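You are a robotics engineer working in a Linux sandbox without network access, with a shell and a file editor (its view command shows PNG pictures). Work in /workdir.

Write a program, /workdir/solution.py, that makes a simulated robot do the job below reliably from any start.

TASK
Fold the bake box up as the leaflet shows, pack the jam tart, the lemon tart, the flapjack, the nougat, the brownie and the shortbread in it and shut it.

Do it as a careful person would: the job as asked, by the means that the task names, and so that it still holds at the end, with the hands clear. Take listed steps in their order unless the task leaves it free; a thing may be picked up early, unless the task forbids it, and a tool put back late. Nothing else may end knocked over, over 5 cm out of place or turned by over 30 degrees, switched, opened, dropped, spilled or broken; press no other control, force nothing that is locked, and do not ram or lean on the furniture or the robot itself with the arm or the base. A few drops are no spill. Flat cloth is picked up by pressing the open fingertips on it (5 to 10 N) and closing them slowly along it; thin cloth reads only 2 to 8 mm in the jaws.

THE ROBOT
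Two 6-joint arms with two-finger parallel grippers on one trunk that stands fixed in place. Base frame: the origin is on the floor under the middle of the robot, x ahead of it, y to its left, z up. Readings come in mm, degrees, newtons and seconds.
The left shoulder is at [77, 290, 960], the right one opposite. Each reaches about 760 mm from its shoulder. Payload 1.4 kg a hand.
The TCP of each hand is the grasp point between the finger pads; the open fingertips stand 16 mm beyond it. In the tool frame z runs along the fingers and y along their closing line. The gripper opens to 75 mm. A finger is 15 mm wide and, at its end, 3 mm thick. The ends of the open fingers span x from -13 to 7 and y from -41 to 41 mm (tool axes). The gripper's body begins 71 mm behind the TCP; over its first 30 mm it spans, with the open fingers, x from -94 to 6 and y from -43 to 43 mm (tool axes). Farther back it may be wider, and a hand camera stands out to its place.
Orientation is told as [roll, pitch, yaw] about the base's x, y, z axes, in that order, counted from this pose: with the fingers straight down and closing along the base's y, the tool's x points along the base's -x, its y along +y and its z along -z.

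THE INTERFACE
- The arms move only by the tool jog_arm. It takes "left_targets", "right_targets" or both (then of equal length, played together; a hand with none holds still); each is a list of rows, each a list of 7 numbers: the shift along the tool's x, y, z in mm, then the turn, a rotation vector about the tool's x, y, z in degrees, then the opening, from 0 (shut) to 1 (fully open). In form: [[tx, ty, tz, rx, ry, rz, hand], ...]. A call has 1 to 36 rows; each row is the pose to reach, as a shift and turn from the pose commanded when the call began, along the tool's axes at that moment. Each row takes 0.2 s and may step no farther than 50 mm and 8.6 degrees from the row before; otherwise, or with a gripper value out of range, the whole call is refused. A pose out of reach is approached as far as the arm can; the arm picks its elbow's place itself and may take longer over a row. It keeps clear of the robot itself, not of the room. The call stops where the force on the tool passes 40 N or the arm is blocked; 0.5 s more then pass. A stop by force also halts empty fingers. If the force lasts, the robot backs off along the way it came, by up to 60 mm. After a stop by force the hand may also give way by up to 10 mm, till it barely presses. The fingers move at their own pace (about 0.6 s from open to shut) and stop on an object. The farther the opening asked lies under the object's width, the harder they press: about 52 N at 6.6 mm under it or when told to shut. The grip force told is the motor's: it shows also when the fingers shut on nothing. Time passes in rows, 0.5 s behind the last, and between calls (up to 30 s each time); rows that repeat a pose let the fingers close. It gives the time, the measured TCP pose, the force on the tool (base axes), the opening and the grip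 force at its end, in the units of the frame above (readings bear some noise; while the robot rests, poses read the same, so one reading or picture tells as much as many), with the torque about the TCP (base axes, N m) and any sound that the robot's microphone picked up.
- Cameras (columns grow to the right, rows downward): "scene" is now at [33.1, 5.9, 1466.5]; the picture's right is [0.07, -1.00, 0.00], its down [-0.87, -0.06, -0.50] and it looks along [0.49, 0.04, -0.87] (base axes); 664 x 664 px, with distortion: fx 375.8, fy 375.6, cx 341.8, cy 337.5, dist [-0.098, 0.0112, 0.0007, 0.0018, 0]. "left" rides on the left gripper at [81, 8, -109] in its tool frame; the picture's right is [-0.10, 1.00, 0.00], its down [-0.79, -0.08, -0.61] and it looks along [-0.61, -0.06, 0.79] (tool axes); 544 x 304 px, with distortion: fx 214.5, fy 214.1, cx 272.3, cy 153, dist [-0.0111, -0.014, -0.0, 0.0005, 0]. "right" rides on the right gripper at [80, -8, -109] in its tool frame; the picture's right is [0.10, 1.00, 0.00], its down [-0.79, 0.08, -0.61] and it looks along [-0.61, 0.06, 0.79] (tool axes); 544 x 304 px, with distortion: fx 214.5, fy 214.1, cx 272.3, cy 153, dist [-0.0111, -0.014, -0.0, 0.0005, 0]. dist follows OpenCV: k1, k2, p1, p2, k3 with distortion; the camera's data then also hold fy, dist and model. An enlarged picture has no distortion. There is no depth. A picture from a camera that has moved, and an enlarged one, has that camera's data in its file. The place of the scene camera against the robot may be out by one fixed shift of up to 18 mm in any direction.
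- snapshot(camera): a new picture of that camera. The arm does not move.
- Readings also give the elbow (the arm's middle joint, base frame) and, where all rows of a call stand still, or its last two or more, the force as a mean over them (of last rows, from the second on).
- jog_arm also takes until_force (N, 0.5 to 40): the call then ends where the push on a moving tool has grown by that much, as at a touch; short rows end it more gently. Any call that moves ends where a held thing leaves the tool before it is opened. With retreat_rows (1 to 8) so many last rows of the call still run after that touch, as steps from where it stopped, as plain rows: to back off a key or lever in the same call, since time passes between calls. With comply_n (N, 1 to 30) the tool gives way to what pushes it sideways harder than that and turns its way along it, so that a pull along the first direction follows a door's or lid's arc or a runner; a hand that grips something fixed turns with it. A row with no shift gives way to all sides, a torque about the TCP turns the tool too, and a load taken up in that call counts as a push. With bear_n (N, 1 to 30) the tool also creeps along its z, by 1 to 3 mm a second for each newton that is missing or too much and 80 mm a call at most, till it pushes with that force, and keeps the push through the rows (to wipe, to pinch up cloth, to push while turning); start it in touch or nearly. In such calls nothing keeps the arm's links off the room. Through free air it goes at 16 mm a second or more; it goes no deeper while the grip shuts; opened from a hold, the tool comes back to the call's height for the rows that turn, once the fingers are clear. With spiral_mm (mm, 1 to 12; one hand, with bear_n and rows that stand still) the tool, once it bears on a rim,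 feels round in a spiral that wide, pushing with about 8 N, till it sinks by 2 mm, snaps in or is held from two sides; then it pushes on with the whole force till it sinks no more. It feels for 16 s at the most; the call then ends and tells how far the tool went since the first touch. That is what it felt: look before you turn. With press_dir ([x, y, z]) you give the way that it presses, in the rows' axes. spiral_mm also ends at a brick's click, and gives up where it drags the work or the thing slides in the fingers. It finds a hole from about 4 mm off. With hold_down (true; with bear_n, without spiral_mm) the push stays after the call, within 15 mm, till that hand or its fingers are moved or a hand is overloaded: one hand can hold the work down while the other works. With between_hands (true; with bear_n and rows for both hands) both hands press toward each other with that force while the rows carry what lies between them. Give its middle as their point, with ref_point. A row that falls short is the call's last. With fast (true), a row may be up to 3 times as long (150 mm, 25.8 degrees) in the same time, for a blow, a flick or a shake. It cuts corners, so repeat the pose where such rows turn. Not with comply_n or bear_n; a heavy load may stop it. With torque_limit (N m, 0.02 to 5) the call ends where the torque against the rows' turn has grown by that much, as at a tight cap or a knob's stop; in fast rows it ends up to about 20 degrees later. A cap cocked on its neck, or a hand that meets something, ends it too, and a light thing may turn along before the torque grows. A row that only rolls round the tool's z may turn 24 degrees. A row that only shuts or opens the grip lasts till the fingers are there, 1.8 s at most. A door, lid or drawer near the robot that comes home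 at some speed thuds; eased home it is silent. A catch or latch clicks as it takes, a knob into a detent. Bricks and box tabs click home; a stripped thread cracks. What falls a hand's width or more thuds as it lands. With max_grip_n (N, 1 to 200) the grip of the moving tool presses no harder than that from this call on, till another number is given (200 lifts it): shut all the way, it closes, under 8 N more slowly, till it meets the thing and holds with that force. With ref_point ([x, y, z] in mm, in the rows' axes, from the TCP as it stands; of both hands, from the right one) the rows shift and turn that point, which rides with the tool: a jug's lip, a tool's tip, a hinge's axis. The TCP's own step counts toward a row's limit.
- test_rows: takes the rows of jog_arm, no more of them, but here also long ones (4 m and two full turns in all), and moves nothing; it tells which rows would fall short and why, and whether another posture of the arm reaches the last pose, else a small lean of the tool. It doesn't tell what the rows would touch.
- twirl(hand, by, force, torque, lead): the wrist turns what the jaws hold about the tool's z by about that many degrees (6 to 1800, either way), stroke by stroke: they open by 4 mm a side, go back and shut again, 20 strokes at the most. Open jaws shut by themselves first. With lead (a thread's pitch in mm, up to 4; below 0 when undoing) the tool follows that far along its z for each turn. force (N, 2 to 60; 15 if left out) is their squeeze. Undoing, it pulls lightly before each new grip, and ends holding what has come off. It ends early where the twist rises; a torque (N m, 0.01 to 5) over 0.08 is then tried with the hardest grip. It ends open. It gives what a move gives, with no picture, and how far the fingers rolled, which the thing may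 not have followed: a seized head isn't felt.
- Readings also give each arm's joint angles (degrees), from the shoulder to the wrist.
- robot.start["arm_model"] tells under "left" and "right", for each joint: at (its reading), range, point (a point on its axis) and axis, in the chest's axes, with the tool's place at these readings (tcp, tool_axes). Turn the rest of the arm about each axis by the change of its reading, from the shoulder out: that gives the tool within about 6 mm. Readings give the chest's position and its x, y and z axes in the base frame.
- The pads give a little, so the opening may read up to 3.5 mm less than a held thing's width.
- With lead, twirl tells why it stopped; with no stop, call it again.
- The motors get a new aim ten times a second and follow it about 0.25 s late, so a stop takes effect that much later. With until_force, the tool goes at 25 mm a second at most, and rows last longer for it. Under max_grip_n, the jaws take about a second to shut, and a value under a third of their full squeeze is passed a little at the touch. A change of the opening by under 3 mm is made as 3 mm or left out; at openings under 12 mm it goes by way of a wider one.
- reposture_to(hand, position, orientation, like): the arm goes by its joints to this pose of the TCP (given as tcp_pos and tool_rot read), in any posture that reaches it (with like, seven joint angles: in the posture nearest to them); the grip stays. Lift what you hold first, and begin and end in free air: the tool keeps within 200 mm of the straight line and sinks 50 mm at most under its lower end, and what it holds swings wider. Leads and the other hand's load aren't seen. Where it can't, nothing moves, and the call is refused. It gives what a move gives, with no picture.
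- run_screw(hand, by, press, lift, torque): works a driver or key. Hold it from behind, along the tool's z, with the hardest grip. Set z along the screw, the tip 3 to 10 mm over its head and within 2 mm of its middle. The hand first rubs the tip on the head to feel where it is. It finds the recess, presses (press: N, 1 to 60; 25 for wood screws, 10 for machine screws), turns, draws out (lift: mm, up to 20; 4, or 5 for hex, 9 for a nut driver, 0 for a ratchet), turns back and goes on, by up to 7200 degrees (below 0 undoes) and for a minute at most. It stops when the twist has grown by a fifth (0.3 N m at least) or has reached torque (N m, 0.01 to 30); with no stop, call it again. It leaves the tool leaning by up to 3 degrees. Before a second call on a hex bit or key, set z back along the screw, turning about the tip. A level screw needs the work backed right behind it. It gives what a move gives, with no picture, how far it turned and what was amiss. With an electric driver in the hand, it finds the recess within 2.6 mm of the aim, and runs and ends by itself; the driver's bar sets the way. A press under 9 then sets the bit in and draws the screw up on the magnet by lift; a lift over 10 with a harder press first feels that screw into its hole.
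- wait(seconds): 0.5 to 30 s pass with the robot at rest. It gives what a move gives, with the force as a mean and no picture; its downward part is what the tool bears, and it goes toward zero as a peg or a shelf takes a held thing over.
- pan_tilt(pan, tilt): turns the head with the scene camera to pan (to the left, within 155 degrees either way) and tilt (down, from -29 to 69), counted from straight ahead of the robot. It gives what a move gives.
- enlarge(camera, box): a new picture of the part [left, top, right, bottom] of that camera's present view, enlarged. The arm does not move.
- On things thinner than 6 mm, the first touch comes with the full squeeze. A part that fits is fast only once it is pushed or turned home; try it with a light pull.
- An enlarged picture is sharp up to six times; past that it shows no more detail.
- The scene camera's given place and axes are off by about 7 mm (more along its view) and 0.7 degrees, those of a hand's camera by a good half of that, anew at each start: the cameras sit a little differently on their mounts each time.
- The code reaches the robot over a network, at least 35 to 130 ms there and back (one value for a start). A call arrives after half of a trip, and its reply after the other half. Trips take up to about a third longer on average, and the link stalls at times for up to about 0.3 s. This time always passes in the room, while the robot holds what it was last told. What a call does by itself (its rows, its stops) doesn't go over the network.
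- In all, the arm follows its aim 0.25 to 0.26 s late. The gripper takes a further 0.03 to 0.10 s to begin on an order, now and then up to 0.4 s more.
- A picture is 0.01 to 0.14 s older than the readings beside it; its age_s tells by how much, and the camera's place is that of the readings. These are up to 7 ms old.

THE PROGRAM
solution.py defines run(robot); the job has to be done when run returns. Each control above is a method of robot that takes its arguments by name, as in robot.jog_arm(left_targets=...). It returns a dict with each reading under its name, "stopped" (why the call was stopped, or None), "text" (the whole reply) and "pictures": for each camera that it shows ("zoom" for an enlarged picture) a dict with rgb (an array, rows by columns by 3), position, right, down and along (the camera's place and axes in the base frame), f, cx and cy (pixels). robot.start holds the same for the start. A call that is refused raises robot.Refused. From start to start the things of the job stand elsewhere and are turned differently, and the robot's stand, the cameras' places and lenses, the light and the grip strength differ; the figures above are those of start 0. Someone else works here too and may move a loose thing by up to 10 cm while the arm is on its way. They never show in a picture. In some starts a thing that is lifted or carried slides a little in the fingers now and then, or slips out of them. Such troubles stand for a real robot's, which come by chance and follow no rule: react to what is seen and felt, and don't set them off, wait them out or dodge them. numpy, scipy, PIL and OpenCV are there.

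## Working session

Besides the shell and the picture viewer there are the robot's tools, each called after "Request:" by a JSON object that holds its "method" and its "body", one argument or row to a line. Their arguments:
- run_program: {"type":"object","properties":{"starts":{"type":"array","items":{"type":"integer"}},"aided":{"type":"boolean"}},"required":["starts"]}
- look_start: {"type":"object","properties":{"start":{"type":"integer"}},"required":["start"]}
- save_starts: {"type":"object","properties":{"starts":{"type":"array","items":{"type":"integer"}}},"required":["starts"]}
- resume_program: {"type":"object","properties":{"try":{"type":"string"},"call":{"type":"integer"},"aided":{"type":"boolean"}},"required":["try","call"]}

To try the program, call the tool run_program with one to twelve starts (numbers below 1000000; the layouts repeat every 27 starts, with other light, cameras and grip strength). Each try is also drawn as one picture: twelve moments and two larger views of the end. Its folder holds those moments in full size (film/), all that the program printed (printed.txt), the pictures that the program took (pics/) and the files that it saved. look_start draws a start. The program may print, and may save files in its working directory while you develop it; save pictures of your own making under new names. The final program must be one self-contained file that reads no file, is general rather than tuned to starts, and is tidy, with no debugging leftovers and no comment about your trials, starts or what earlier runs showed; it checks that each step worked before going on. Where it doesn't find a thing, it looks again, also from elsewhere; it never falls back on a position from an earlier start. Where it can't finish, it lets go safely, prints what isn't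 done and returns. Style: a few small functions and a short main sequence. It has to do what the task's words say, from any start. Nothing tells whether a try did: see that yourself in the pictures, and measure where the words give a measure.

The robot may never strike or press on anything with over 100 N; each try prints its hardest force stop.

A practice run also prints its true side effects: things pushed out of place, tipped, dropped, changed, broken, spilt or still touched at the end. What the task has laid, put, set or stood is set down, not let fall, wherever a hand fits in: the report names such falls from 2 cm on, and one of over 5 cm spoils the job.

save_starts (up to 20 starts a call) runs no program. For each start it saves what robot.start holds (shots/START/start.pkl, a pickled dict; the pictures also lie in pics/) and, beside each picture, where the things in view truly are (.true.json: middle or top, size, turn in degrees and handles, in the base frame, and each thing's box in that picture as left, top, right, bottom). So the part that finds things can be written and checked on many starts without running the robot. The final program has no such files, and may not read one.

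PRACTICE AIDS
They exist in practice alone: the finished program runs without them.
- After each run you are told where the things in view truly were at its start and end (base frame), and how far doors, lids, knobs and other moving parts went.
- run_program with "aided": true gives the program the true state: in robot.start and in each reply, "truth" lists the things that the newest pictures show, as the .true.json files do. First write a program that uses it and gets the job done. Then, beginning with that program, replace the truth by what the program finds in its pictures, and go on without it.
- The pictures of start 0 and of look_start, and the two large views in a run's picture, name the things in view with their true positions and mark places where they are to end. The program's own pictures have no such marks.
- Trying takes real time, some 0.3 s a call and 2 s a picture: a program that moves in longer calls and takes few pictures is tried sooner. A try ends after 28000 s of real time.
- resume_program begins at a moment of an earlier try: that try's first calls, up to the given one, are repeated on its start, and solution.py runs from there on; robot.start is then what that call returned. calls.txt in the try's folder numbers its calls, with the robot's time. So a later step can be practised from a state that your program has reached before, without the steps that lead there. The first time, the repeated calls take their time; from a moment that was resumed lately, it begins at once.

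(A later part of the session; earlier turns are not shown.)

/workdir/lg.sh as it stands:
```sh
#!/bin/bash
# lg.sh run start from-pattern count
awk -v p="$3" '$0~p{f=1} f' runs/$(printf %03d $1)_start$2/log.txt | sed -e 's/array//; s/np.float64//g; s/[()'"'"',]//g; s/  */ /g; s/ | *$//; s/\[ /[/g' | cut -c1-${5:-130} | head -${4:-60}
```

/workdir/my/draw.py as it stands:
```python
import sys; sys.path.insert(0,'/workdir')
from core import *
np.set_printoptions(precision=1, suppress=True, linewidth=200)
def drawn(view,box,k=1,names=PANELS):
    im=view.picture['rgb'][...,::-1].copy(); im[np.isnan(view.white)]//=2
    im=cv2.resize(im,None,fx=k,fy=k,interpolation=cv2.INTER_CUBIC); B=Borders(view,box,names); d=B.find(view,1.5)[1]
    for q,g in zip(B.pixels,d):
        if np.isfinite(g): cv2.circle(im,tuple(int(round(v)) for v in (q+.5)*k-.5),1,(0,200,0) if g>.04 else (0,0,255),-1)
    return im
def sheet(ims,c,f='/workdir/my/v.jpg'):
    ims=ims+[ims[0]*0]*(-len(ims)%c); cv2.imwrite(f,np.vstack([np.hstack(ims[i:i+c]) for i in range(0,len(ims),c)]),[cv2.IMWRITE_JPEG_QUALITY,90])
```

```bash
cd /workdir; cat src/h_job.py src/f_pack.py src/g_shut.py src/c_seefood.py
```

```text
class Job:
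    """The robot, what it knows of the box, the table and the pastries, and the hand that holds the box down."""

    def __init__(self, robot):
        self.robot, self.arms = robot, Arms(robot)
        self.cameras = Cameras(self.arms)
        self.box = self.table = self.held = None
        self.food, self.creases_at_work = {}, ()

    def look(self, hand, near, *names):
        """Measures the box and the named creases from a hand near that pose, and trims the hand's height and tilt for the posture."""
        self.arms.zero[hand] = self.arms.usual_zero[hand]
        if not self.arms.laden:
            self.arms.travel(hand, self.cameras.lookout(hand, near, self.box, names), self.box.height() + 70)
        view = self.cameras.hand(hand)
        pose = self.arms.pose(hand)
        seen, box = match(view, self.box, pose.point, HAND_SLACK, names, 36, 8)
        keep('look', view, self.box, seen, box, pose, names)
        if agreement(seen, box) < 0.65:
            raise Trouble('the box is not where it was')
        R = seen.axes.T @ view.axes
        true_joints = inverse(hand, seen.eye + R @ (pose.p - view.eye), R @ pose.R)[0]
        self.box, self.arms.zero[hand] = box, self.arms.zero[hand] + true_joints - self.arms.joints(hand)

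    def survey(self, *names):
        """Finds the box and the named creases again from the head."""
        self.clear(*HANDS)
        for box, *spans in ((self.box, 132, 38), (self.box.but(place=(430, 150, 0)), 264, 180)):
            for span, turn_span in (spans, (18, 6)):
                view = self.cameras.scene(np.vstack([box.footprint() + span * way for way in (X, -X, Y, -Y)] + [box.at(0, 0, 200)]))
                seen, box = match(view, box, view.eye, HEAD_SLACK, names, span, turn_span)
            keep('survey', view, self.box, seen, box, None, names)
            if agreement(seen, box) > 0.62:
                self.box = box
                return
        raise Trouble('the box is not to be seen')

    def suppose(self, name, angle):
        """Tells the next look at which angle a crease should be now."""
        self.box = self.box.but({name: self.box.angles[name] + angle - self.box.bend(name)})

    def expect(self, name, least):
        if self.box.bend(name) < least:
            raise Trouble(f'the {name} does not stay folded')

    def find_food(self, name):
        """Finds the pastries from the head, this one at least."""
        self.clear(*HANDS)
        view = self.cameras.scene(level_grid((450, 0, TABLE), 400, 400).reshape(-1, 3))
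        self.food = find_food(view, np.array([450, 0]), 450, allowed=self.table.on_top)
        keep('food', view, self.food, None)
        if name not in self.food:
            raise Trouble(f'the {name} is not to be seen')

    def look_at_food(self, hand, name):
        view = self.cameras.hand(hand)
        found = find_food(view, self.food[name], 30, [name])
        keep('food', view, found, self.food[name])
        if not found:
            raise Trouble(f'the {name} is not where it was')
        shift = (found[name] - self.food[name]) * [1, 1, 0, 0]
        self.food = {n: spot + shift for n, spot in self.food.items()} | found

    def hover(self, hand, pose):
        """Brings a hand to rest straight above the pose, clear of the box."""
        self.arms.travel(hand, pose.shifted(max(20, TABLE + 68 - pose.point[2]) * UP), self.box.height() + 22)

    def hold(self, hand, style):
        self.look(hand, pin_pose(self.box, *style))
        pin = pin_pose(self.box, *style)
        self.hover(hand, pin)
        self.held = hand, pin
        self.arms.move(hand, [pin.shifted(0 * UP), pin], 12)

    def clear(self, *hands):
        """Takes these hands off the box and out of the way; the one that holds it goes last."""
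        holder, pin = self.held or (None, None)
        self.arms.park(*(hand for hand in hands if hand != holder))
        if holder in hands:
            self.held = None
            self.arms.move(holder, [pin.shifted(0 * UP), pin.shifted(30 * UP)], 12)
            self.arms.park(holder)

    def slide(self, shift, hand, style):
        """Slides and turns the box by so much (x, y, yaw)."""
        keys = slide_work(self.box).keys
        self.clear(other(hand))
        self.look(hand, keys(self.box, *style)[0])
        way = [keys(self.box.but(place=on), *style) for on in np.linspace(self.box.place, self.box.place + shift, 12)]
        self.hover(hand, way[0][0])
        self.arms.move(hand, way[0][:1] * 3 + way[0][1:] * 4, 12, max_grip_n=12)
        if self.arms.gap(hand) > way[0][1].gap + 6:
            raise Trouble('the fingers do not close on the side wall')
        self.arms.move(hand, [poses[1] for poses in way + way[-1:]], 12)
        note('  slid', hand)
        self.box, last = self.box.but(place=self.box.place + shift), way[-1][0].shifted(0 * UP)
        self.arms.move(hand, [last] * 3 + [last.shifted(55 * UP)], 14)
        self.look(hand, last)

    def plan(self, work, *creases):
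        """A good plan for the work on these creases. Where that needs it, the box is slid to a better place first."""
        self.creases_at_work = creases
        if self.held:
            self.clear(*HANDS)
        plan = plan_here(work, self.box)
        for _ in range(4):
            score, move = plan_move(work, self.box, self.table) if plan[0] < 14 else (plan[0], None)
            if score < max(plan[0] + 4, -3):
                break
            note('plan %.0f -> %.0f %s' % (plan[0], score, move))
            self.slide(*move)
            plan = plan_here(work, self.box)
        note('plan %.0f %s %s %s' % plan)
        if plan[0] < -3:
            raise Trouble('no hand reaches the box there')
        self.clear(*(HANDS if work.helper else [other(plan[1])]))
        return plan[1:]

    def stage(self, work, *creases):
        """Plans the work, and has the other hand pin the box where the work asks for that."""
        hand, style, pin = self.plan(work, *creases)
        if work.helper:
            self.hold(other(hand), pin)
        return hand, style

    def let_go(self):
        for hand in HANDS:
            self.arms.move(hand, [self.arms.pose(hand).shifted(0 * UP, min(75, self.arms.gap(hand) + 16))] * 3)
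        self.clear(*HANDS)

    def do(self, step, *details):
        """Takes a step. After trouble the hands let go, the box is looked at afresh and the step is taken again."""
        for again in (False, True, True, True):
            try:
                if again:
                    self.let_go()
                    if self.box:
                        self.survey(*self.creases_at_work)
                note('== %s %s' % (step.__name__, details))
                return step(self, *details)
            except (Trouble, self.robot.Refused) as trouble:
                reason = trouble
                note('TROUBLE %s' % trouble)
        raise Trouble(reason)


def get_ready(job):
    """Finds the blank, calibrates the arms and cameras on it, and maps the table."""
    job.arms.park(*HANDS)
    for pan, tilt in ((6, 62), (22, 56), (-10, 66)):
        job.robot.pan_tilt(pan=pan, tilt=tilt)
        view = job.cameras.scene()
        seen, blank = match(view, Box((430, 150, 0)), view.eye, (20, 20, 5, 0, 0, 15, 0.7, 0.7, 0), (), 264, 180)
        keep('blank', seen, blank)
        if agreement(seen, blank) > 0.7:
            break
    else:
        raise Trouble('the blank is not to be seen')
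    box, errors = calibration(list(sightings(job.cameras, blank)), blank)
    seen.white = job.cameras.scene().white
    if agreement(seen, blank) < 0.6:
        raise Trouble('the blank has been moved')
    for hand, (zero, mount) in errors.items():
        job.arms.zero[hand], job.arms.usual_zero[hand], job.cameras.mounts[hand] = zero, zero, mount
    seen = seen.along_with(blank, box)
    job.cameras.mounts['scene'] = np.r_[seen.eye - view.eye, spin_of(seen.axes.T @ view.axes)]
    job.box, job.table = box, TableMap(seen, box)


def easiest_first(job, work, names):
    names = list(names)
    while names:
        yield names.pop(np.argmax([plan_here(work(job.box, name), job.box)[0] for name in names]))


def steps(job):
    """The job's steps, in the leaflet's order."""
    yield get_ready,
    for side in easiest_first(job, flap_work, SIDES):
        yield fold_flap, side, 85
    for ear in easiest_first(job, ear_work, EARS):
        yield fold_ear, ear
    yield fold_flap, 'wall top', 36
    yield raise_front,
    for side in SIDES:
        yield square_side, side
    yield roll_front,
    for wing in easiest_first(job, flap_work, WINGS):
        yield fold_flap, wing, 86
    yield fold_flap, 'lid flap', 45
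    yield raise_back,
    for pastry in FOOD:
        yield pack, pastry
    yield shut,


def run(robot):
    job = Job(robot)
    for step, *details in steps(job):
        try:
            job.do(step, *details)
        except Trouble as trouble:
            print('Not done from this step on:', step.__name__.replace('_', ' '), *details[:1], f'({trouble})')
            with contextlib.suppress(Trouble, robot.Refused):
                job.let_go()
            return


PAD = np.array([-3, 0, 11.0])


def pick_pose(name, spot, twist, lean):
    """The open jaws round a pastry that lies at the spot."""
    length, width, height = FOOD[name][:3]
    return Pose(spot[:3] + height / 2 * UP, aim(spot[3] + twist, lean, 0), 20 + (length if twist % 180 else width), tool_point=PAD)


def best_pick(job, hand, name, liked=15, facing=None):
    """How well this hand can take the pastry, and in which style."""
    things = np.vstack([job.box.balls()] + [[*(spot[:3] + 9 * UP), 21] for n, spot in job.food.items() if n != name])
    options = []
    for twist, lean in itertools.product(range(0, 360, 15 if 'tart' in name else 90), range(-20, 46, 5)):
        pose = pick_pose(name, job.food[name], twist, lean)
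        cost = 0.3 * abs(lean - liked) + 0.3 * (pose.gap - 20 - FOOD[name].width) + 2 * max(0, 6 - room_round(pose, things))
        cost += 0 if facing is None else 0.2 * np.linalg.norm(spin_of(facing.T @ pose.R))
        options.append((min(reach(hand, [pose, pose.shifted(50 * UP)]), 20) - cost, (twist, lean)))
    return max(options)


def in_box(box, spot):
    """A spot's coordinates (u, v) on the box's base, or None where it lies outside."""
    R, t = box.frame('base')
    place = ((spot[:3] - t) @ R)[:2]
    return place if np.all(np.abs(place) < [88, 74]) else None


def free_slot(job, name):
    """The pastry's own slot, or the nearest free place where another pastry has come to lie on it."""
    taken = [place for spot in job.food.values() if (place := in_box(job.box, spot)) is not None]
    places = np.array([FOOD[name].slot, *itertools.product(range(-54, 55, 6), range(-36, 37, 6))])
    room = cdist(places, taken + [(999, 999)]).min(1)
    return places[np.argmax(np.minimum(room, 43) - 0.03 * np.linalg.norm(places - places[0], axis=1))]


def slot_pose(box, name, slot, twist, lean, gap=0):
    return Pose(box.at(*slot, CARD + FOOD[name].height / 2), aim(box.place[2] + twist, lean, 0), gap, tool_point=PAD)


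def slot_work(box, name, slot, hands, liked):
    def keys(box, *style):
        return [slot_pose(box, name, slot, *style, FOOD[name].width + 8).shifted(height * UP) for height in (0, 62)]
    styles = {(twist, lean): 0.2 * abs(lean - liked) for twist in range(0, 360, 90) for lean in range(-5, 41, 5)}
    return Work(box, keys, styles, (), hands=hands)


def pick_up(job, hand, name, lean):
    """Looks at a pastry from above, feels for what it stands on and takes it in a light grip. Gives the pose and its lean."""
    arms = job.arms
    above = pick_pose(name, job.food[name], *best_pick(job, hand, name, lean)[1]).shifted(50 * UP, 75)
    arms.travel(hand, above)
    job.look_at_food(hand, name)
    twist, lean = best_pick(job, hand, name, lean, above.R)[1]
    pose = pick_pose(name, job.food[name], twist, lean)
    lag = arms.follow(hand, [pose.shifted(35 * UP), pose.shifted(20 * UP)], 3)
    arms.follow(hand, [pose.shifted(-11 * UP)], 3, lag)
    pose = pose.shifted(np.clip(arms.pose(hand).p[2] - pose.p[2] + 3.5, -7, 7) * UP)
    note('  felt %.1f' % (pose.p - pick_pose(name, job.food[name], twist, lean).p)[2])
    arms.follow(hand, [pose, pose.shifted(0 * UP, 0)], 3, lag, max_grip_n=4)
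    arms.wait(2)
    note('  took %s %s %s' % (name, twist, lean), hand)
    if not 12 < arms.gap(hand) < pose.gap - 12:
        raise Trouble(f'the {name} is not in the fingers')
    return pose.shifted(0 * UP, 0), lean


def set_down(arms, hand, pose):
    arms.follow(hand, [pose.shifted(55 * UP), pose.shifted(25 * UP), pose], 3)
    note('  put', hand)
    arms.laden, loose = False, pose.shifted(0 * UP, arms.gap(hand) + 9)
    arms.move(hand, [loose] * 4 + [loose.shifted(60 * UP)], 10)


def pack(job, name):
    """Carries a pastry to its place in the box, just over the walls."""
    job.find_food(name)
    if in_box(job.box, job.food[name]) is not None:
        return
    arms, slot, picks = job.arms, free_slot(job, name), {hand: best_pick(job, hand, name) for hand in HANDS}
    best, (_, lean) = max(picks.values())
    note('picks %s' % {h: round(p[0]) for h, p in picks.items()})
    if best < -15:
        raise Trouble(f'no hand reaches the {name}')
    hand, style = job.stage(slot_work(job.box, name, slot, [h for h in HANDS if picks[h][0] > min(best - 1, 10)], lean))
    taken, lean = pick_up(job, hand, name, style[1])
    arms.laden = True
    try:
        arms.travel(hand, slot_pose(job.box, name, slot, *style).shifted(60 * UP), 66)
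        job.look(hand, taken)
        set_down(arms, hand, slot_pose(job.box, name, slot, *style).shifted(0.2 * abs(lean - style[1]) * UP))
    except Trouble:
        arms.wait(2)
        if arms.laden and arms.gap(hand) > 12:
            arms.travel(hand, taken.shifted(55 * UP), 66)
            set_down(arms, hand, taken)
        raise
    finally:
        arms.laden = False


def lift_pose(box, wall, flap, sign, lean, along, gap=26):
    """The jaws astride the lid flap, with the back wall and the flap at these angles."""
    R, t = box.but({'back wall': wall, 'lid': 0, 'lid flap': flap}).frame('lid flap')
    return Pose(t + R @ [along, 281, 0], R @ turn(UP, lean) @ np.column_stack([sign * X, sign * UP, -Y]), gap)


def lift_work(box):
    def keys(box, *style):
        return [lift_pose(box, wall, 66, *style) for wall in (30, 0, 62)]
    return Work(box, keys, jaw_styles((-35, 0, 35)), family('lid'), pin_work(box, {(u, v): (5 - v) / 25 for v in (5, -20) for u in (0, -35, 35)}))


def raise_back(job):
    """Takes the lid by its flap and lifts it, so that the back wall stays partly up."""
    hand, style = job.stage(lift_work(job.box), 'back wall')
    job.look(hand, lift_pose(job.box, job.box.angles['back wall'], 58, *style), 'back wall')
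    rest = job.box.angles['back wall']
    start = lift_pose(job.box, rest, max(job.box.angles['lid flap'], 58), *style)
    job.hover(hand, start.shifted(-45 * start.R[:, 2]))
    job.arms.move(hand, [start.shifted(-45 * start.R[:, 2]), start] + [start.shifted(0 * UP, 1)] * 5, 12, max_grip_n=15)
    note('  pinched', hand)
    job.arms.follow(hand, [lift_pose(job.box, wall, 66, *style, 1) for wall in np.linspace(rest, 62, 7)], 3)
    job.arms.wait(4)
    note('  lifted', hand)
    way = [lift_pose(job.box, wall, 60, *style, gap) for wall, gap in [(42, 1), (24, 1)] + [(24, 30)] * 3]
    job.arms.move(hand, way + [way[-1].shifted(-45 * way[-1].R[:, 2])], 14)
    job.suppose('back wall', 22)
    job.look(hand, way[-1], 'back wall')
    job.expect('back wall', 12)


def lid_pose(jaws, lid, gap=72, force=0):
    """The inner finger holds the lid at this angle, and the outer one is behind the back wall."""
    along = np.interp(lid, [0, 55, 66, 90], [122, 60, 53, 48])
    tip = 50 * Y + along * polar(Y, X, lid)
    return jaws(*tip[:2], -30, gap, ((130 / along + force) * polar(X, Y, min(lid + 15, 80)))[:2])


def swing_way(box, jaws):
    """The inner finger pushes the lid's end until the back wall stands. Then it wipes down the lid, so that the box does not tip."""
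    way = []
    for wall, back, below in [(box.angles['back wall'], 45, 28), *np.linspace((box.angles['back wall'], 10, 28), (85 - box.angles['lid'], 5, 22), 10)]:
        tip = 47.2 * polar(-X, Y, wall) + 143.3 * polar(-X, Y, wall + box.angles['lid']) - [back, below, 0]
        way.append(jaws(tip[0], max(tip[1], 12), -30, np.clip(2 * tip[1] - 20, 6, 72)))
    return way + [lid_pose(jaws, lid) for lid in np.linspace(5, 55, 11)]


def shut_work(box):
    def rear_keys(box, *style):
        jaws = Jaws(box, 'back wall', *style)
        return swing_way(box, jaws)[::5] + [lid_pose(jaws, 90)]

    def front_keys(box, *style):
        jaws = Jaws(box, 'front wall', *style)
        return [jaws(-6, 36, -30, 72), jaws(14, 56, -22, 72), jaws(25, 95, -22, 72)]
    return Work(box, rear_keys, jaw_styles((-20, 0, 20)), PANELS, Work(box, front_keys, jaw_styles((-20, 0, 20)), PANELS))


def shut(job):
    """One hand swings the lid over and holds it; the other props the box, then bends the lid flap in and presses the lid home."""
    arms = job.arms
    rear, style, front_style = job.plan(shut_work(job.box), 'back wall', 'lid')
    front = other(rear)
    job.look(front, Jaws(job.box, 'front wall', *front_style)(-30, 70, -30, 72), 'back wall', 'lid')
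    ahead = Jaws(job.box, 'front wall', *front_style)
    job.hover(front, ahead(-80, 16, -30, 72, finger=1))
    job.look(rear, lid_pose(Jaws(job.box, 'back wall', *style), 5))
    behind = Jaws(job.box, 'back wall', *style)
    arms.follow(front, [ahead(-80, 16, -30, 72, finger=1), ahead(-68, 10, -30, 72, finger=1)], 2)
    arms.move(front, [ahead(-68, 0, -30, 72, (0, force), finger=1) for force in (0, 12)], 10)
    arms.travel(rear, swing_way(job.box, behind)[0], job.box.height() + 70)
    arms.move(rear, swing_way(job.box, behind), 10)
    zoom(job, 'swung')
    arms.move(front, [ahead(-68, 0, -30, 72, finger=1), ahead(-30, 50, -26, 72), ahead(-30, 57, -22, 72)], 10)
    lag = arms.follow(rear, [lid_pose(behind, lid, gap) for lid, gap in ((58, 72), (62, 72), (65, 64), (65, 58))], 4)
    zoom(job, 'held')
    arms.follow(front, [ahead(inward, 57, -22, 72, (force, 0)) for inward, force in ((-15, 0), (-5, 1), (5, 2), (12, 3), (12, 3))], 4)
    zoom(job, 'tucked')
    lag = arms.follow(rear, [lid_pose(behind, lid, 58, 2) for lid in (69, 73, 77, 81, 83, 83)], 12, lag)
    zoom(job, 'lowered')
    arms.move(front, [ahead(-15, 60, -22, 72), ahead(-15, 100, -22, 72), ahead(22, 100, -22, 72)], 12)
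    zoom(job, 'out')
    arms.move(front, [ahead(22, 50, -22, 72, (0, force)) for force in (3, 3, 8, 8, 16, 16, 16)], 8)
    arms.wait(20)
    arms.move(rear, [lid_pose(behind, 90, 72).shifted(height * UP) for height in (10, 50)], 10)
    arms.move(front, [ahead(22, 50, -22, 72), ahead(22, 100, -22, 72)], 8)
    job.box = job.box.but({name: 90 for name in family('back wall') + EARS})
    job.survey('back wall', 'lid')
    zoom(job, 'end')
    job.expect('back wall', 80)
    job.expect('lid', 82)


class Pastry(NamedTuple):
    length: float
    width: float
    height: float
    colour: tuple
    slot: tuple


FOOD = {'jam tart': Pastry(42, 41, 17, (172, 8, 26), (-49, 29)), 'lemon tart': Pastry(42, 41, 17, (240, 194, 30), (49, 29)),
        'flapjack': Pastry(42, 36, 18, (207, 143, 56), (-49, -27)), 'nougat': Pastry(40, 30, 20, (240, 152, 166), (0, 30)),
        'brownie': Pastry(38, 38, 20, (110, 65, 35), (49, -27)), 'shortbread': Pastry(44, 28, 17, (240, 206, 138), (0, -24))}
TRAY = TABLE + 4


def unlikeness(shades, name):
    """How far the patch round each point is from a pastry's colour. The tarts' fillings may shine."""
    off = np.array([shades - np.log(np.minimum(np.add(FOOD[name].colour, shine), 255) + 40) for shine in (0, 40, 90)[:3 if 'tart' in name else 1]])
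    far = np.linalg.norm(off - 0.6 * off.mean(-1, keepdims=True), axis=-1) + 0.05 * np.arange(len(off))[:, None, None]
    return cv2.blur(far.min(0), (7, 7) if 'tart' in name else (9, 9))


def find_food(view, middle, span, names=FOOD, allowed=None):
    """The spots of the pastries that are in sight near the middle: each is a lone patch of its colour."""
    grid, names = level_grid((*middle[:2], TRAY + 18), span + 36, 3), list(names)
    shades = np.log(view.colours(grid) + 40)
    smooth = cv2.blur(shades, (5, 5)) + 0 * view.sample(view.project(grid))[..., None]
    steps = [np.roll(smooth, np.rint(11 * polar(X, Y, angle)[:2]).astype(int), (0, 1)) for angle in range(0, 360, 15)] - smooth
    apart = np.nan_to_num(np.sort(np.sum(steps * unit(np.nansum(steps, 0) + 1e-6), -1), 0)[[2, 13]].min(0))
    scores = np.minimum(2.5 * apart - 0.1, 0.35 + 0.1 * apart) - [unlikeness(shades, name) for name in names]
    inside = (np.abs(grid[..., :2] - middle[:2]).max(2) <= span) & (allowed(grid[..., :2]) > 0 if allowed else True)
    points, scores, spots = grid[inside], scores[:, inside], {}
    while scores.max() > 0:
        which, where = np.unravel_index(scores.argmax(), scores.shape)
        spots[names[which]] = fit_pastry(view, names[which], points[where])
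        away = np.linalg.norm(points - points[where], axis=1)
        scores[which], scores[:, away < 28] = -1, -1
        scores[:, away < 190] *= 1.1
    return spots


def fit_pastry(view, name, near):
    """The spot (x, y, z of its foot, yaw) at which a pastry's outline fits the view best."""
    length, width, height = FOOD[name][:3]
    foot, round_ = np.array([*near[:2], TRAY]), 'tart' in name
    corners = np.array([width / 2 * polar(X, Y, angle) for angle in range(0, 360, 30)] if round_
                       else list(itertools.product((-length / 2, length / 2), (-width / 2, width / 2), [0])))
    shifts, fits = level_grid(0, 14, 1).reshape(-1, 1, 3), []
    for yaw in range(0, 1 if round_ else 180, 4):
        low = foot + corners @ turn(UP, yaw).T
        high = view.eye + (low + height * UP - view.eye) * (view.eye[2] - TRAY) / (view.eye[2] - TRAY - height)
        outline = np.vstack([low, high])[ConvexHull(np.vstack([low, high])[:, :2]).vertices]
        runs = np.repeat(np.roll(outline, -1, 0) - outline, 5, 0)
        points = np.repeat(outline, 5, 0) + runs * np.tile(np.arange(0.1, 1, 0.2), len(outline))[:, None] + shifts
        inner, outer = (np.log(view.colours(points + k * unit(np.cross(runs, UP))) + 40) for k in (-2, 2))
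        scores = np.sqrt(np.linalg.norm(inner - outer, axis=2)) @ np.linalg.norm(runs, axis=1) / np.linalg.norm(runs, axis=1).sum()
        fits.append((scores.max(), *(foot + shifts[scores.argmax(), 0]), yaw))
    return np.array(max(fits)[1:])
```

```bash
cd /workdir; ls -la my/true_065.pkl; cat my/u1.out | tail -3; ./lg.sh 65 27 '==' 200 110
```

```text
 0 #0 == get_ready | [484 207 -30 0] 
 64 #32 cal 8 rms 0.34
 64 #33 == fold_flap right side 85
 64 #33 plan 3 -> 25 [-60. 40. 0.] left 180 180 -36
 80 #36 look1 0.92 [-8 -2 0] z-1.8 t0.0
 91 #39 slid | [432 228 -24 0] g 70.0 f 0
 97 #43 look2 0.94 [-7 0 0] z-1.3 t0.1 | [439 225 -23 0] 
 97 #43 plan 24 left 1 0 30 None
103 #46 look3 0.99 [-9 0 0] z-0.3 t0.4 RS=-2
118 #50 stroke 20.6/21.8 chord 65.2 | RS 7 g 58.5 f 0
126 #54 look4 0.99 [-9 2 0] z-0.0 t0.4 RS=6
140 #58 stroke 21.9/22.1 chord 64.5 | RS 45 [437 225 -24 0] g 57.0 f 5
148 #62 look5 0.99 [-9 1 1] z0.3 t0.4 RS=18 | RS 21 
163 #66 stroke 23.1/24.1 chord 56.5 | RS 79 g 50.2 f 0
171 #70 look6 1.00 [-6 -2 0] z-1.0 t0.7 RS=45 | RS 42 
185 #75 over 23.3 [-0.6 -1.4 18.3] | RS 126 [439 224 -24 0] g 23.2 f 0
193 #79 look7 1.00 [-7 -4 0] z-0.1 t0.5 RS=70 | RS 68 [437 226 -24 0] 
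211 #84 over 33.5 [3.9 -1.7 23.9] | RFE -9 RS 139 RBE -9 [435 227 -24 0] g 34.5 f 4
220 #88 look8 1.00 [-7 -4 0] z0.2 t0.7 RS=84 | RFE -1 RS 82 RBE -1 [426 232 -25 0] 
238 #93 over 37.8 [4.9 -1.3 21.5] | RFE -27 RS 148 RBE -28 g 39.0 f 4
247 #97 look9 1.00 [-8 -3 1] z-0.2 t0.6 RS=88 | RFE -11 RS 87 RBE -11 [421 236 -26 0] 
247 #97 == fold_flap left side 85
247 #97 plan 12 -> 25 [20. 20. -50.] left right side -1 0
256 #100 look10 0.98 [-9 -1 1] z-1.7 t0.2
267 #103 slid | RS 89 [438 255 -75 1] g 2.8 f 9
273 #107 look11 0.97 [-9 -4 0] z-0.6 t0.5 | RS 87 
273 #107 plan 25 left 1 0 0 None
279 #110 look12 1.00 [-12 1 0] z0.1 t0.2 LS=4
292 #114 stroke 19.1/21.9 chord 63.0 | LS 13 g 53.5 f 0
299 #118 look13 0.96 [-12 2 0] z0.4 t0.2 LS=15
313 #122 stroke 19.9/23.4 chord 56.7 | LS 63 [438 257 -75 0] g 49.5 f 6
320 #126 look14 0.96 [-13 2 0] z0.3 t0.1 LS=35 | LS 32 
334 #130 stroke 20.5/30.0 chord 43.2 | LS 104 [437 261 -76 0] g 35.5 f 0
341 #134 look15 0.99 [-12 3 1] z-0.2 t0.4 LS=59 | LS 56 
354 #139 over 28.9 [-1.3 2.3 18.0] | LS 130 g 28.5 f 0
361 #143 look16 0.88 [-13 10 1] z-2.0 t1.3 LS=95 | LS 71 
361 #143 == fold_ear left back ear
361 #143 plan 20 left 180 0.6 0 0 40 -115 180 30
376 #147 look17 0.98 [-11 0 1] z-1.5 t0.8
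387 #152 look18 0.64 [-8 4 0] z0.1 t0.1 LBE=45
387 #152 TROUBLE the box is not where it was
405 #161 survey19 0.98 [-10 -2 1] z0.0 t0.0 LBE=0
405 #161 == fold_ear left back ear
405 #161 plan 22 left 180 0.6 0 0 40 -115 180 30
415 #164 look20 0.97 [-12 0 1] z-0.7 t0.4
426 #169 look21 1.00 [-5 -2 1] z0.7 t0.8 LBE=-0
442 #172 swept | LS 65 LBE 157 
449 #176 look22 0.99 [-8 -1 1] z0.1 t0.2 LBE=93 | LBE 93 
449 #176 == fold_ear left front ear
467 #179 plan -2 -> 18 [0. -80. 50.] left right side -1 0
475 #182 look23 0.96 [-8 -3 1] z-1.0 t0.2
485 #185 slid | RS 89 [438 178 -26 0] g 2.8 f 10
491 #189 look24 0.99 [-5 -2 1] z-1.1 t0.2 | RS 87 
491 #189 plan 18 right 20 1 180 12 -40 160 120 0
502 #193 look25 1.00 [-10 0 1] z0.7 t0.4
515 #198 look26 0.99 [-10 0 0] z-1.3 t0.6 LFE=-0
532 #201 swept | LFE 121 LS 68 
540 #205 look27 1.00 [-9 -1 1] z-0.6 t0.3 LFE=72 | LFE 71 
557 #208 swept | LFE 136 LS 62 
564 #212 look28 1.00 [-9 -1 1] z-0.8 t0.4 LFE=82 | LFE 81 
564 #212 == fold_ear right front ear
581 #215 plan 11 -> 19 [-40. -20. 10.] left right side 1 0
591 #218 look29 1.00 [-8 -2 0] z-0.3 t0.2
601 #221 slid | [401 160 -16 2] g 2.5 f 18
607 #225 look30 0.99 [-7 0 0] z-0.8 t0.3 | [401 160 -16 0] 
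607 #225 plan 19 right 90 0.5 180 12 -40 100 30 0
619 #229 look31 0.99 [-8 -1 0] z-0.7 t0.2
631 #234 look32 0.98 [-9 -3 1] z0.8 t0.3 RFE=-10
647 #237 swept | RFE 129 RS 82 
654 #241 look33 0.99 [-11 0 1] z-1.2 t0.4 RFE=76 | RFE 76 
654 #241 == fold_ear right back ear
667 #244 plan 19 left 0 1 0 0 -40 -115 90 30
675 #247 look34 0.94 [-9 -2 0] z-1.7 t0.4
689 #252 look35 0.98 [-8 -1 0] z1.0 t0.4 RBE=-11
706 #255 swept | FW 5 RS 86 RBE 77 [402 158 -17 5] 
714 #259 look36 0.96 [-8 0 1] z-0.5 t0.2 RBE=84 | FW 0 RS 84 RBE 44 [402 159 -17 0] 
714 #259 == fold_flap wall top 36
727 #262 plan 24 left -1 0 16 None
733 #265 look37 0.92 [-9 -2 0] z-0.8 t0.2 WT=2
747 #269 stroke 17.4/18.4 chord 65.3 | IW 13 WT 22 g 59.0 f 6
754 #273 look38 0.92 [-9 0 1] z-0.2 t0.4 WT=16 | IW 0 WT 7 
766 #277 STOP stopped in row 18 left hand: the held thing left the tool; the commanded pose is now the | WT 17
770 #279 stroke 23.4/20.4 chord 61.2 | g 51.0 f 0
778 #283 look39 1.00 [-8 -2 1] z-0.6 t0.3 WT=23
792 #287 stroke 23.6/22.6 chord 56.6 | IW 14 WT 57 [406 167 -17 0] g 49.5 f 6
799 #291 look40 0.99 [-8 -1 1] z-1.3 t0.3 WT=28 | IW 3 WT 29 
813 #295 stroke 19.3/24.3 chord 52.0 | IW 13 WT 85 [405 165 -17 0] g 43.2 f 0
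820 #299 look41 1.00 [-7 -2 1] z-0.9 t0.3 WT=46 | IW 4 WT 45 
820 #299 == raise_front
820 #299 plan 5 -> 19 [-20. -40. -10.] left right side 1 0
830 #303 look42 0.90 [-6 1 1] z-0.9 t0.6
841 #306 slid | RS 89 [387 125 -26 0] g 2.8 f 8
847 #310 look43 0.86 [-7 0 0] z-0.8 t0.3
847 #310 plan 19 right -1 0 -50 -35 40 330 30
860 #314 look44 0.93 [-7 -2 0] z-1.2 t0.3
872 #319 look45 0.99 [-8 0 1] z-0.0 t0.2 FW=3 WT=48
882 #321 pinched | IW 2 g 2.2 f 32
896 #333 carried | IW -6 WT 13 FW 86 RFE 89 RS 80 [389 125 -26 0] g 2.2 f 32
904 #337 look46 0.87 [-10 0 0] z-0.4 t0.6 FW=61 WT=3 | IW -1 WT 27 FW 47 RFE 78 
904 #337 == square_side left side
920 #340 plan 25 left left side 1 0 None
926 #343 look47 0.87 [-10 -1 0] z0.5 t0.5 LS=62
934 #345 squared | LFE 89 LS 92 [397 122 -26 0] g 2.5 f 12
936 #346 == square_side right side | LFE 81 LS 72 
936 #346 plan 25 left right side 1 0 None
945 #349 look48 0.83 [-4 0 0] z-1.2 t1.0 RS=82
952 #351 squared | FW 44 RFE 89 RS 92 [398 120 -26 0] g 2.5 f 27
954 #352 == roll_front | RFE 84 RS 87 
954 #352 plan 13 -> 25 [20. 0. 10.] left left side -1 0
960 #355 look49 0.87 [-7 2 1] z-0.4 t0.4
971 #358 slid | LFE 86 LS 89 [413 121 -15 1] g 2.5 f 26
978 #362 look50 0.87 [-9 1 0] z-0.7 t0.2 | LFE 81 LS 72 
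978 #362 plan 25 right -1 0 16 0 100 0 0
989 #366 look51 0.92 [-10 0 0] z-0.2 t0.0
1001 #371 look52 0.70 [-11 0 0] z-0.8 t0.2
1013 #380 rolled | LFE 123 IW 10 WT 73 FW 91 RFE 98 g 44.8 f 1
1017 #381 down | LFE 124 IW 15 WT 82 g 38.0 f 5
1024 #382 squeezed | LFE 114 IW 3 WT 84 RFE 93 g 0.0 f 40
1027 #383 TROUBLE the inner wall does not go down | LFE 86 IW 6 WT 60 FW 76 
1042 #392 survey53 0.91 [-7 -1 0] z0.0 t0.0 FW=48 WT=61 | LFE 81 IW 4 WT 49 FW 52 [414 123 -15 0] 
1042 #392 == roll_front
1042 #392 plan 25 right -1 0 16 0 100 0 0
1056 #395 look54 0.97 [-8 -1 0] z-0.2 t0.1
1067 #400 look55 0.64 [-11 -1 0] z0.7 t0.2
1067 #400 TROUBLE the box is not where it was
1081 #409 survey56 0.91 [-7 -1 0] z0.0 t0.0 FW=48 WT=61
1081 #409 == roll_front
1081 #409 plan 25 right -1 0 16 40 160 300 0
1097 #412 look57 0.98 [-8 0 0] z0.6 t0.3
1109 #417 look58 0.69 [-11 0 0] z0.5 t0.1
1121 #426 rolled | LFE 125 IW 10 WT 78 FW 91 g 44.0 f 1
1125 #427 down | IW 13 WT 82 g 38.5 f 4
1133 #428 squeezed | LFE 112 IW 3 WT 85 g 0.0 f 40
1136 #429 TROUBLE the inner wall does not go down | LFE 81 WT 49 FW 52 
1151 #438 survey59 0.91 [-7 0 0] z0.0 t0.0 FW=48 WT=61
1151 #438 == roll_front
1151 #438 plan 25 right -1 0 16 40 160 60 0
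1163 #441 look60 0.89 [-7 0 0] z1.0 t0.6
1174 #446 look61 0.81 [-11 1 0] z0.2 t0.3
1186 #455 rolled | LFE 124 IW 10 WT 77 FW 91 g 44.8 f 1
1190 #456 down | IW 14 WT 82 g 39.8 f 2
1197 #457 squeezed | LFE 114 IW 3 WT 85 g 0.0 f 41
1200 #458 TROUBLE the inner wall does not go down | LFE 87 IW 6 WT 63 FW 78 
1214 #463 END {LFE: 81 IW: 4 WT: 50 FW: 52 LS: 72 RFE: 93 RS: 87 LBE: 92 LLW: 0 BW: 0 LID: 0 LF: 0 RLW: 0 RBE:ls: cannot access 'my/true_065.pkl': No such file or directory
```

```bash
cd /workdir; ps aux | grep u1 | head -3; cat my/u1.py; cat my/u6.py; cat my/u7.py; cat my/ed.py; free -m; df -h /workdir | tail -1
```

```text
agent     6547  0.0  0.0   4320  2696 ?        S    12:00   0:00 grep u1
# fit the camera to the TRUE box for every hand look -> my/true_RUN.pkl
from draw import *
from dev import load,SHORT
import glob,time,pickle
from multiprocessing import Pool
def f(fn):
    d=load(fn); view,prior,seen0,box0,pose,names=d['args']
    true=Box(d['true'][:3],d['angles'])
    best=None
    for guess in [true.but(place=box0.place),true]:
        s,b=refine(view,guess,pose.point,(15,15,4,0,0,8,2.5,2.5,0),reaches=(10,6,4,2.5,1.5,1.5))
        e=Borders(s,b).evidence(s)
        if best is None or e.sum()>best[0]: best=(e.sum(),s,b,np.mean(e>0),len(e))
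        if best[3]>.93: break
    _,s,b,ag,n=best
    t=s.along_with(b,true)
    hand=min(HANDS,key=lambda h:np.linalg.norm(forward(h,d['q'][h]+d['zero'][h])[0]-pose.p))
    return dict(fn=fn,ag=ag,n=n,eye=t.eye,axes=t.axes,hand=hand,q=d['q'][hand],zero=d['zero'][hand],tool=(view.in_tool.eye,view.in_tool.axes),place=b.place,old=box0.place,true=d['true'],ag0=agreement(seen0,box0),veye=view.eye,vaxes=view.axes,point=pose.point,angles=d['angles'],names=names)
if __name__=='__main__':
    r=Pool(2).map(f,sorted(glob.glob('/workdir/runs/%s*/*look.pkl'%sys.argv[1])))
    pickle.dump(r,open('/workdir/my/true_%s.pkl'%sys.argv[1],'wb'))
    ag=np.array([x['ag'] for x in r]); print(len(r),np.percentile(ag,[1,5,10,25,50,75])*100, np.percentile([x['ag0'] for x in r],[1,5,10,25,50,75])*100)
    e=np.array([np.linalg.norm((x['old']-x['place'])[:2]) for x in r]); print(np.percentile(e,[25,50,75,90,95,99]))
# sequential replay of looks/surveys: u6.py RUN [starts]
from draw import *
from dev import load,SHORT
import glob,time,pickle,re
from multiprocessing import Pool
RUN=sys.argv[1]
TF={x['fn']:x for x in pickle.load(open('/workdir/my/true_%s.pkl'%RUN,'rb'))}
def f(d):
    mine=last=None; rows=[]; fs=sorted(glob.glob(d+'/*look.pkl')+glob.glob(d+'/*survey.pkl'))
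    off=np.median([TF[fn]['place']-TF[fn]['true'][:3] for fn in fs if fn in TF],0)
    for fn in fs:
        k=load(fn); view,prior,seen0,box0,pose,names=k['args']; true=Box(k['true'][:3],k['angles'])
        if mine is not None:
            prior=Box(mine.place if np.allclose(prior.place,last.place) else prior.place,{n:mine.angles[n] if prior.angles[n]==last.angles[n] else prior.angles[n] for n in PANELS})
        t=time.process_time()
        if pose is None: seen,box=match(view,prior.but(place=box0.place),view.eye,(20,20,6,0,0,2,.1,.1,0),names,18,6)
        else: seen,box=match(view,prior,pose.point,(10,10,4,0,0,3,1.2,1.2,0),names,36,8)
        t=time.process_time()-t; ag=agreement(seen,box)
        x=TF.get(fn); ref=x['place'] if x and x['ag']>.8 and x['n']>60 else true.place+off
        rows.append(dict(id=fn[14:].replace('_start',':').replace('/',':')[:-4],ag=ag,ag0=agreement(seen0,box0),e=box.place-ref,e0=box0.place-ref,t=t,tag=x['ag'] if x else 0,
            a={SHORT[n]:(round(box0.bend(n)),round(box.bend(n)),round(true.bend(n))) for n in names},stale={SHORT[n]:(round(box.bend(n)),round(true.bend(n))) for n in PANELS if n not in names and n!='inner wall' and abs(box.bend(n)-true.bend(n))>8}))
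        pickle.dump((seen.eye,seen.axes,box),open(fn[:-4]+'.fit','wb'))
        if agreement(seen0,box0)>=.55 or last is None: last=box0
        mine=box if ag>.55 else prior
    return rows
if __name__=='__main__':
    ds=['/workdir/runs/%s_start%s'%(RUN,s) for s in sys.argv[2:]] or sorted(glob.glob('/workdir/runs/%s_*'%RUN))
    R=sum(Pool(2).map(f,ds,1),[])
    for r in R:
        if np.linalg.norm(r['e'][:2])>5 or any(abs(b-c)>7 for a,b,c in r['a'].values()) or r['ag']<.7: print(r['id'],'%.2f>%.2f(%.2f)'%(r['ag0'],r['ag'],r['tag']),r['e'].round().astype(int),re.sub("[',]",'','%s %s'%(r['a'],r['stale'])))
    P=[50,75,90,95,99]
    print(len(R),'err old',np.percentile([np.linalg.norm(r['e0'][:2]) for r in R],P),'new',np.percentile([np.linalg.norm(r['e'][:2]) for r in R],P),'ag',np.percentile([r['ag']*100 for r in R],[1,5,25,50]),'t',np.percentile([r['t'] for r in R],P))
    print('ang old',np.percentile([abs(a-c) for r in R for a,b,c in r['a'].values()],P),'new',np.percentile([abs(b-c) for r in R for a,b,c in r['a'].values()],P))
from draw import *
from dev import load
import glob,pickle,os
ims=[]
for a in sys.argv[1:]:
    r,s,n=a.split(':'); f=glob.glob('/workdir/runs/%03d_start%s/%03d_*.pkl'%(int(r),s,int(n)))[0]; d=load(f); v,b=d['args'][2:4]
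    if os.path.exists(f[:-4]+'.fit'): v.eye,v.axes,b=pickle.load(open(f[:-4]+'.fit','rb'))
    im=drawn(v,b); ims.append(cv2.resize(im,(544,304)) if im.shape[0]==304 else np.pad(im:=cv2.resize(im,None,fx=(k:=min(304/im.shape[0],544/im.shape[1])),fy=k,interpolation=cv2.INTER_AREA),((0,304-im.shape[0]),(0,544-im.shape[1]),(0,0))))
sheet(ims,min(3,len(ims)))
import os; os.chdir('/workdir')
def sub(f,a,b,n=1):
    s=open(f).read()
    if a not in s: print('!!MISSING',f,a[:70]); return
    open(f,'w').write(s.replace(a,b) if n==0 else s.replace(a,b,n))
def between(f,a,b,new):
    s=open(f).read()
    if a not in s or (b and b not in s[s.index(a):]): print('!!MISSING',f,a[:50],b); open('my/lost.txt','a').write(new); return
    i=s.index(a); j=s.index(b,i) if b else len(s); open(f,'w').write(s[:i]+new+s[j:])
A,B,C,CF,CV,D,E,F,G,H=['src/%s.py'%n for n in 'a_arm b_box c_see c_seefood c_view d_plan e_fold f_pack g_shut h_job'.split()]
               total        used        free      shared  buff/cache   available
Mem:            3984         351        3217          13         649        3633
Swap:              0           0           0
/dev/vda        252G  3.7G   78G   5% /
```

```bash
cd /workdir; ./lg.sh 65 28 '== raise_front' 200 120
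```

```text
801 #295 == raise_front
801 #295 plan -95 -> 13 [-20. -20. 40.] left left side 1 0
812 #298 look42 0.93 [-7 0 -1] z-0.9 t0.2
822 #301 slid | LS 89 [420 300 -113 1] g 2.9 f 9
828 #305 look43 0.95 [-7 2 0] z0.6 t0.7
828 #305 plan -42 -> 15 [0. 0. 50.] left left side 1 0
836 #308 look44 0.94 [-8 1 0] z-0.5 t0.3
846 #311 slid | [420 304 -64 0] g 2.9 f 9
852 #315 look45 0.97 [-9 0 0] z0.5 t0.3
852 #315 plan -19 -> 16 [20. -180. 10.] left left side 1 0
860 #318 look46 0.97 [-9 1 0] z0.5 t0.3
872 #321 slid | [439 128 -54 0] g 2.9 f 9
878 #325 look47 0.97 [-9 2 -1] z0.3 t0.0
878 #325 plan 14 right -1 -12 -50 0 40 330 30
890 #329 look48 0.95 [-8 0 -1] z-1.7 t0.7
902 #334 look49 0.95 [-10 0 0] z0.4 t0.5 FW=6 WT=50
914 #336 pinched | IW 7 WT 43 g 2.2 f 31
927 #348 carried | LS 86 IW -4 WT 14 FW 82 RFE 88 [442 127 -53 0] g 2.5 f 31
935 #352 look50 0.97 [-9 -3 0] z1.3 t1.2 FW=37 WT=40 | LFE 88 IW 1 WT 27 FW 45 RFE 78 
935 #352 == square_side left side
951 #355 plan 25 left left side 1 0 None
956 #358 look51 0.99 [-10 0 -1] z0.2 t0.1 LS=88
964 #360 squared | LS 92 [443 125 -54 0] g 2.9 f 14
966 #361 == square_side right side | LS 90 
966 #361 plan 23 left right side -1 15 None
970 #364 look52 0.96 [-5 -1 0] z-0.7 t0.4 RS=82
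977 #366 squared | FW 43 RFE 89 RS 92 [441 127 -54 0] g 2.5 f 29
980 #367 == roll_front | RFE 86 RS 89 
980 #367 plan -8 -> 25 [-60. 20. 50.] right left side 1 -30
994 #371 look53 0.95 [-5 2 0] z-0.8 t0.6
1006 #374 slid | [384 142 -5 1] g 2.5 f 23
1012 #378 look54 0.94 [-10 3 0] z0.7 t0.2
1012 #378 plan 25 right -1 0 16 40 160 330 0
1025 #382 look55 0.90 [-10 -1 0] z0.6 t0.2
1038 #387 look56 0.75 [-11 -1 0] z0.7 t0.6
1051 #396 rolled | LFE 92 IW 15 WT 91 FW 79 RFE 92 g 44.3 f 1
1055 #397 down | LFE 90 IW 48 WT 97 FW 88 RFE 90 g 38.5 f 0
1061 #398 squeezed | IW 110 WT 70 FW 90 g 8.6 f 43
1086 #409 survey57 0.86 [-9 0 0] z0.0 t0.0 FW=81 WT=141 | IW 107 RS 91 
1086 #409 == fold_flap right lid wing 86
1086 #409 plan 25 left -1 0 0 None
1102 #412 look58 1.00 [-8 -1 0] z-0.7 t0.6 RLW=0
1116 #416 stroke 30.0/30.0 chord 62.5 | RLW 10 g 54.4 f 0
1124 #420 look59 1.00 [-8 -1 0] z-0.3 t0.5 RLW=13
1137 #424 stroke 29.6/30.0 chord 51.6 | RLW 68 RS 89 [382 140 -3 0] g 44.3 f 6
1145 #428 look60 0.99 [-8 -1 0] z-0.3 t0.5 RLW=38 | RFE 86 RLW 36 
1160 #435 look61 0.99 [-8 0 0] z-0.3 t0.5 RLW=39 | [380 140 -2 0] 
1173 #439 stroke 29.6/30.0 chord 43.9 | RLW 104 g 37.1 f 0
1181 #443 look62 1.00 [-8 -1 0] z-0.5 t0.4 RLW=87 | RLW 57 
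1181 #443 == fold_flap left lid wing 86
1181 #443 plan 17 left -1 0 0 None
1191 #446 look63 0.93 [-10 0 0] z0.0 t0.9 LLW=-0
1204 #450 stroke 26.4/30.0 chord 60.0 | LLW 48 g 58.0 f 8
1211 #454 look64 0.97 [-10 -1 0] z0.8 t0.6 LLW=15 | LLW 23 
1224 #458 stroke 23.7/30.0 chord 49.0 | LLW 93 g 41.0 f 0
1232 #462 look65 0.96 [-11 -1 0] z0.8 t0.6 LLW=49 | LLW 50 
1250 #467 over 28.3 [-1.8 1.5 28.0] | LLW 147 [378 140 -2 0] g 27.0 f 0
1257 #471 look66 0.95 [-10 0 0] z1.1 t0.7 LLW=88 | LLW 86 
1257 #471 == fold_flap lid flap 45
1257 #471 plan 25 left 1 0 0 None
1264 #474 look67 0.78 [-9 1 0] z1.2 t0.3 LF=8
1278 #478 STOP stopped in row 24 left hand: the held thing left the tool; the commanded pose is now the | LF 32 [378 134
1278 #479 stroke 29.4/30.0 chord 54.3 | g 47.5 f 0
1285 #483 look68 0.78 [-8 -2 0] z1.4 t0.5 LF=27
1298 #487 stroke 32.7/30.0 chord 46.5 | LF 104 [378 137 -2 0] g 40.0 f 0
1305 #491 look69 0.80 [-9 -1 0] z1.0 t0.5 LF=55 | LF 56 
1305 #491 == raise_back
1305 #491 plan 14 -> 23 [-40. 80. 0.] left right side 1 0
1313 #495 look70 0.90 [-5 -2 0] z0.3 t0.6 | IW 63 WT 53 FW 50 
1325 #498 slid | LFE 87 [345 216 -2 1] g 2.9 f 9
1332 #502 look71 0.89 [-8 -2 0] z0.2 t0.4
1332 #502 plan 19 left -1 0 0 0 -20 90 30
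1346 #506 look72 0.57 [-8 -29 -1] z0.1 t1.9
1346 #506 TROUBLE the box is not where it was
1355 #513 survey73 0.41 [6 -27 0] z0.0 t0.0 BW=-5
1355 #517 survey74 0.51 [-10 -26 0] z0.0 t0.0 BW=1
1355 #517 TROUBLE the box is not to be seen
1364 #523 survey75 0.41 [6 -27 0] z0.0 t0.0 BW=95
1364 #527 survey76 0.51 [-10 -27 0] z0.0 t0.0 BW=2
1364 #527 TROUBLE the box is not to be seen
1373 #533 survey77 0.41 [6 -27 0] z0.0 t0.0 BW=16
1373 #537 survey78 0.58 [-12 -26 0] z0.0 t0.0 BW=14
1373 #537 TROUBLE the box is not to be seen
1382 #539 END {LFE: 87 LS: 90 IW: 63 WT: 53 FW: 50 LBE: 92 RFE: 86 LLW: 86 LID: 0 BW: 0 LF: 56 RLW: 56 RBE: 86 RS: 88}
```

```bash
cd /workdir; (cd my; nohup python3 u1.py 065 > u1.out 2>&1 &) ; grep -B2 -A1 -h "heard" runs/06[345]_*/log.txt | cut -c1-120 | head -60; ./lg.sh 65 30 '== raise_front' 200 120
```

```text
1340 #467   down | FW 87 WT 80 IW 66 LFE 90 LS 92  g 37.4 f 0
1346 #468   squeezed | FW 90 WT 71 IW 109 LS 90  g 8.8 f 35
    heard: click, click
1362 #475   look74 0.60 [-3 -8  0] z0.6 t1.5 FW=93 WT=98 | WT 81 IW 98  
--
937 #363   down | FW 88 WT 97 IW 40  g 39.9 f 15
943 #364   squeezed | FW 90 WT 72 IW 108  g 8.6 f 41
    heard: click, click
955 #368 == fold_flap ('right lid wing', 86) | WT 94 IW 85  
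736 #277 == raise_front
736 #277 plan -61 -> 14 [40. -40. 40.] left right side 1 0
747 #281 look38 1.00 [14 -5 0] z0.4 t0.4
758 #284 slid | RS 88 [421 249 20 1] g 2.9 f 9
764 #288 look39 0.87 [13 -4 0] z0.6 t0.8 | RS 86 LS 87 
764 #288 plan 14 right -1 24 50 35 15 270 30
780 #292 look40 0.93 [13 -3 0] z1.1 t0.6
784 #294 STOP stopped in row 7 left hand: the force on the tool passed its limit at 40 N the readings | g 69.1 f 0
784 #294 TROUBLE the left arm was stopped: stopped in row 7 left hand: the force on the tool passed its limit at 40 N th
796 #304 survey41 0.93 [15 -6 0] z0.0 t0.0 FW=1 WT=43
796 #304 == raise_front
796 #304 plan 10 right -1 24 50 0 15 240 30
817 #307 look42 0.87 [12 -4 0] z-0.9 t0.7
829 #312 look43 0.80 [15 -2 0] z-0.0 t0.1 FW=0 WT=48
838 #314 pinched | FW 3 g 2.4 f 32
851 #326 carried | RS 82 FW 76 WT 18 IW -1 LFE 86 [414 246 16 0] g 2.6 f 33
859 #330 look44 0.67 [52 3 6] z0.1 t0.2 FW=46 WT=15 | FW 41 WT 28 IW 3 LFE 76 LS 80 
859 #330 == square_side left side
876 #333 plan 25 left left side -1 0 None | RFE 87 
881 #336 look45 1.00 [17 -5 -1] z0.8 t0.6 LS=77
888 #338 squared | FW 39 LFE 88 LS 92 [420 247 16 0] g 2.9 f 12
890 #339 == square_side right side | LFE 82 LS 87 
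890 #339 plan 25 left right side 1 0 None
895 #342 look46 0.90 [16 -4 0] z0.3 t0.2 RS=84
901 #344 squared | RFE 89 RS 92 g 2.6 f 23
903 #345 == roll_front | RS 86 
903 #345 plan -36 -> 11 [-80. -20. -30.] left right side 1 0
911 #348 look47 0.90 [16 -4 0] z-0.3 t0.0
921 #351 slid | RS 89 [340 227 -14 1] g 2.9 f 8
928 #355 look48 0.99 [14 -6 1] z0.2 t0.2 | RS 86 
928 #355 plan 10 right 1 0 -16 40 160 90 0
943 #359 look49 0.99 [16 0 0] z1.0 t0.4
956 #364 look50 0.95 [13 -2 1] z-0.6 t0.1
968 #373 rolled | RFE 92 FW 86 WT 85 IW 16 g 44.6 f 2
973 #374 down | RFE 90 FW 90 WT 97 IW 38 LFE 90 g 40.8 f 29
975 #375 STOP stopped in row 4 right hand: the held thing left the tool; the commanded pose is now the | IW 55 [342 228 
983 #377 squeezed | WT 71 IW 109 BW -2 [342 234 -14 1] g 8.4 f 52
1012 #391 survey51 0.87 [16 -5 0] z0.0 t0.0 FW=72 WT=72 | RS 88 WT 69 BW -0 LS 89 [321 194 -14 0] 
1012 #391 TROUBLE the front wall does not stay folded
1025 #397 survey52 0.89 [16 -4 0] z0.0 t0.0 FW=72 WT=73
1025 #397 == roll_front
1025 #397 plan 9 -> 24 [40. 20. 10.] left right side -1 0
1043 #400 look53 0.79 [17 -5 1] z-0.2 t0.4 | WT 75 IW 104 
1054 #403 slid | [363 213 -4 1] g 2.6 f 13
1061 #407 look54 0.86 [17 -2 1] z0.4 t0.4 | WT 77 
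1061 #407 plan 0 -> 24 [-20. -60. 10.] left right side 1 -15
1071 #410 look55 0.93 [15 -5 0] z0.2 t0.7
1082 #413 slid | IW 102 [348 156 6 1] g 2.6 f 10
1089 #417 look56 0.94 [15 -4 -1] z0.1 t0.7
1089 #417 plan 24 right -1 0 16 0 100 0 0
1099 #421 look57 0.84 [15 -3 0] z1.2 t0.9
1110 #426 look58 0.63 [13 -4 0] z-0.2 t0.4
1110 #426 TROUBLE the box is not where it was
1124 #435 survey59 0.85 [15 -5 0] z0.0 t0.0 FW=84 WT=148
1124 #435 == roll_front
1124 #435 plan 25 right -1 0 16 0 100 0 0
1135 #438 look60 0.83 [15 -2 0] z0.9 t0.6
1146 #443 look61 0.65 [12 -4 0] z-0.5 t0.4
1146 #443 TROUBLE the box is not where it was
1160 #452 survey62 0.85 [15 -5 0] z0.0 t0.0 FW=84 WT=135
1160 #452 == roll_front
1160 #452 plan 25 right -1 0 16 0 100 0 0
1171 #455 look63 0.80 [16 -2 0] z0.8 t0.5
1183 #460 look64 0.64 [13 -4 0] z0.0 t0.4
1183 #460 TROUBLE the box is not where it was
1197 #465 END {RFE: 90 RS: 89 FW: 90 WT: 78 IW: 101 RBE: 77 BW: 0 LFE: 90 LS: 89 LBE: 86 LLW: 0 LID: 0 RLW: 0 LF: 1}
```

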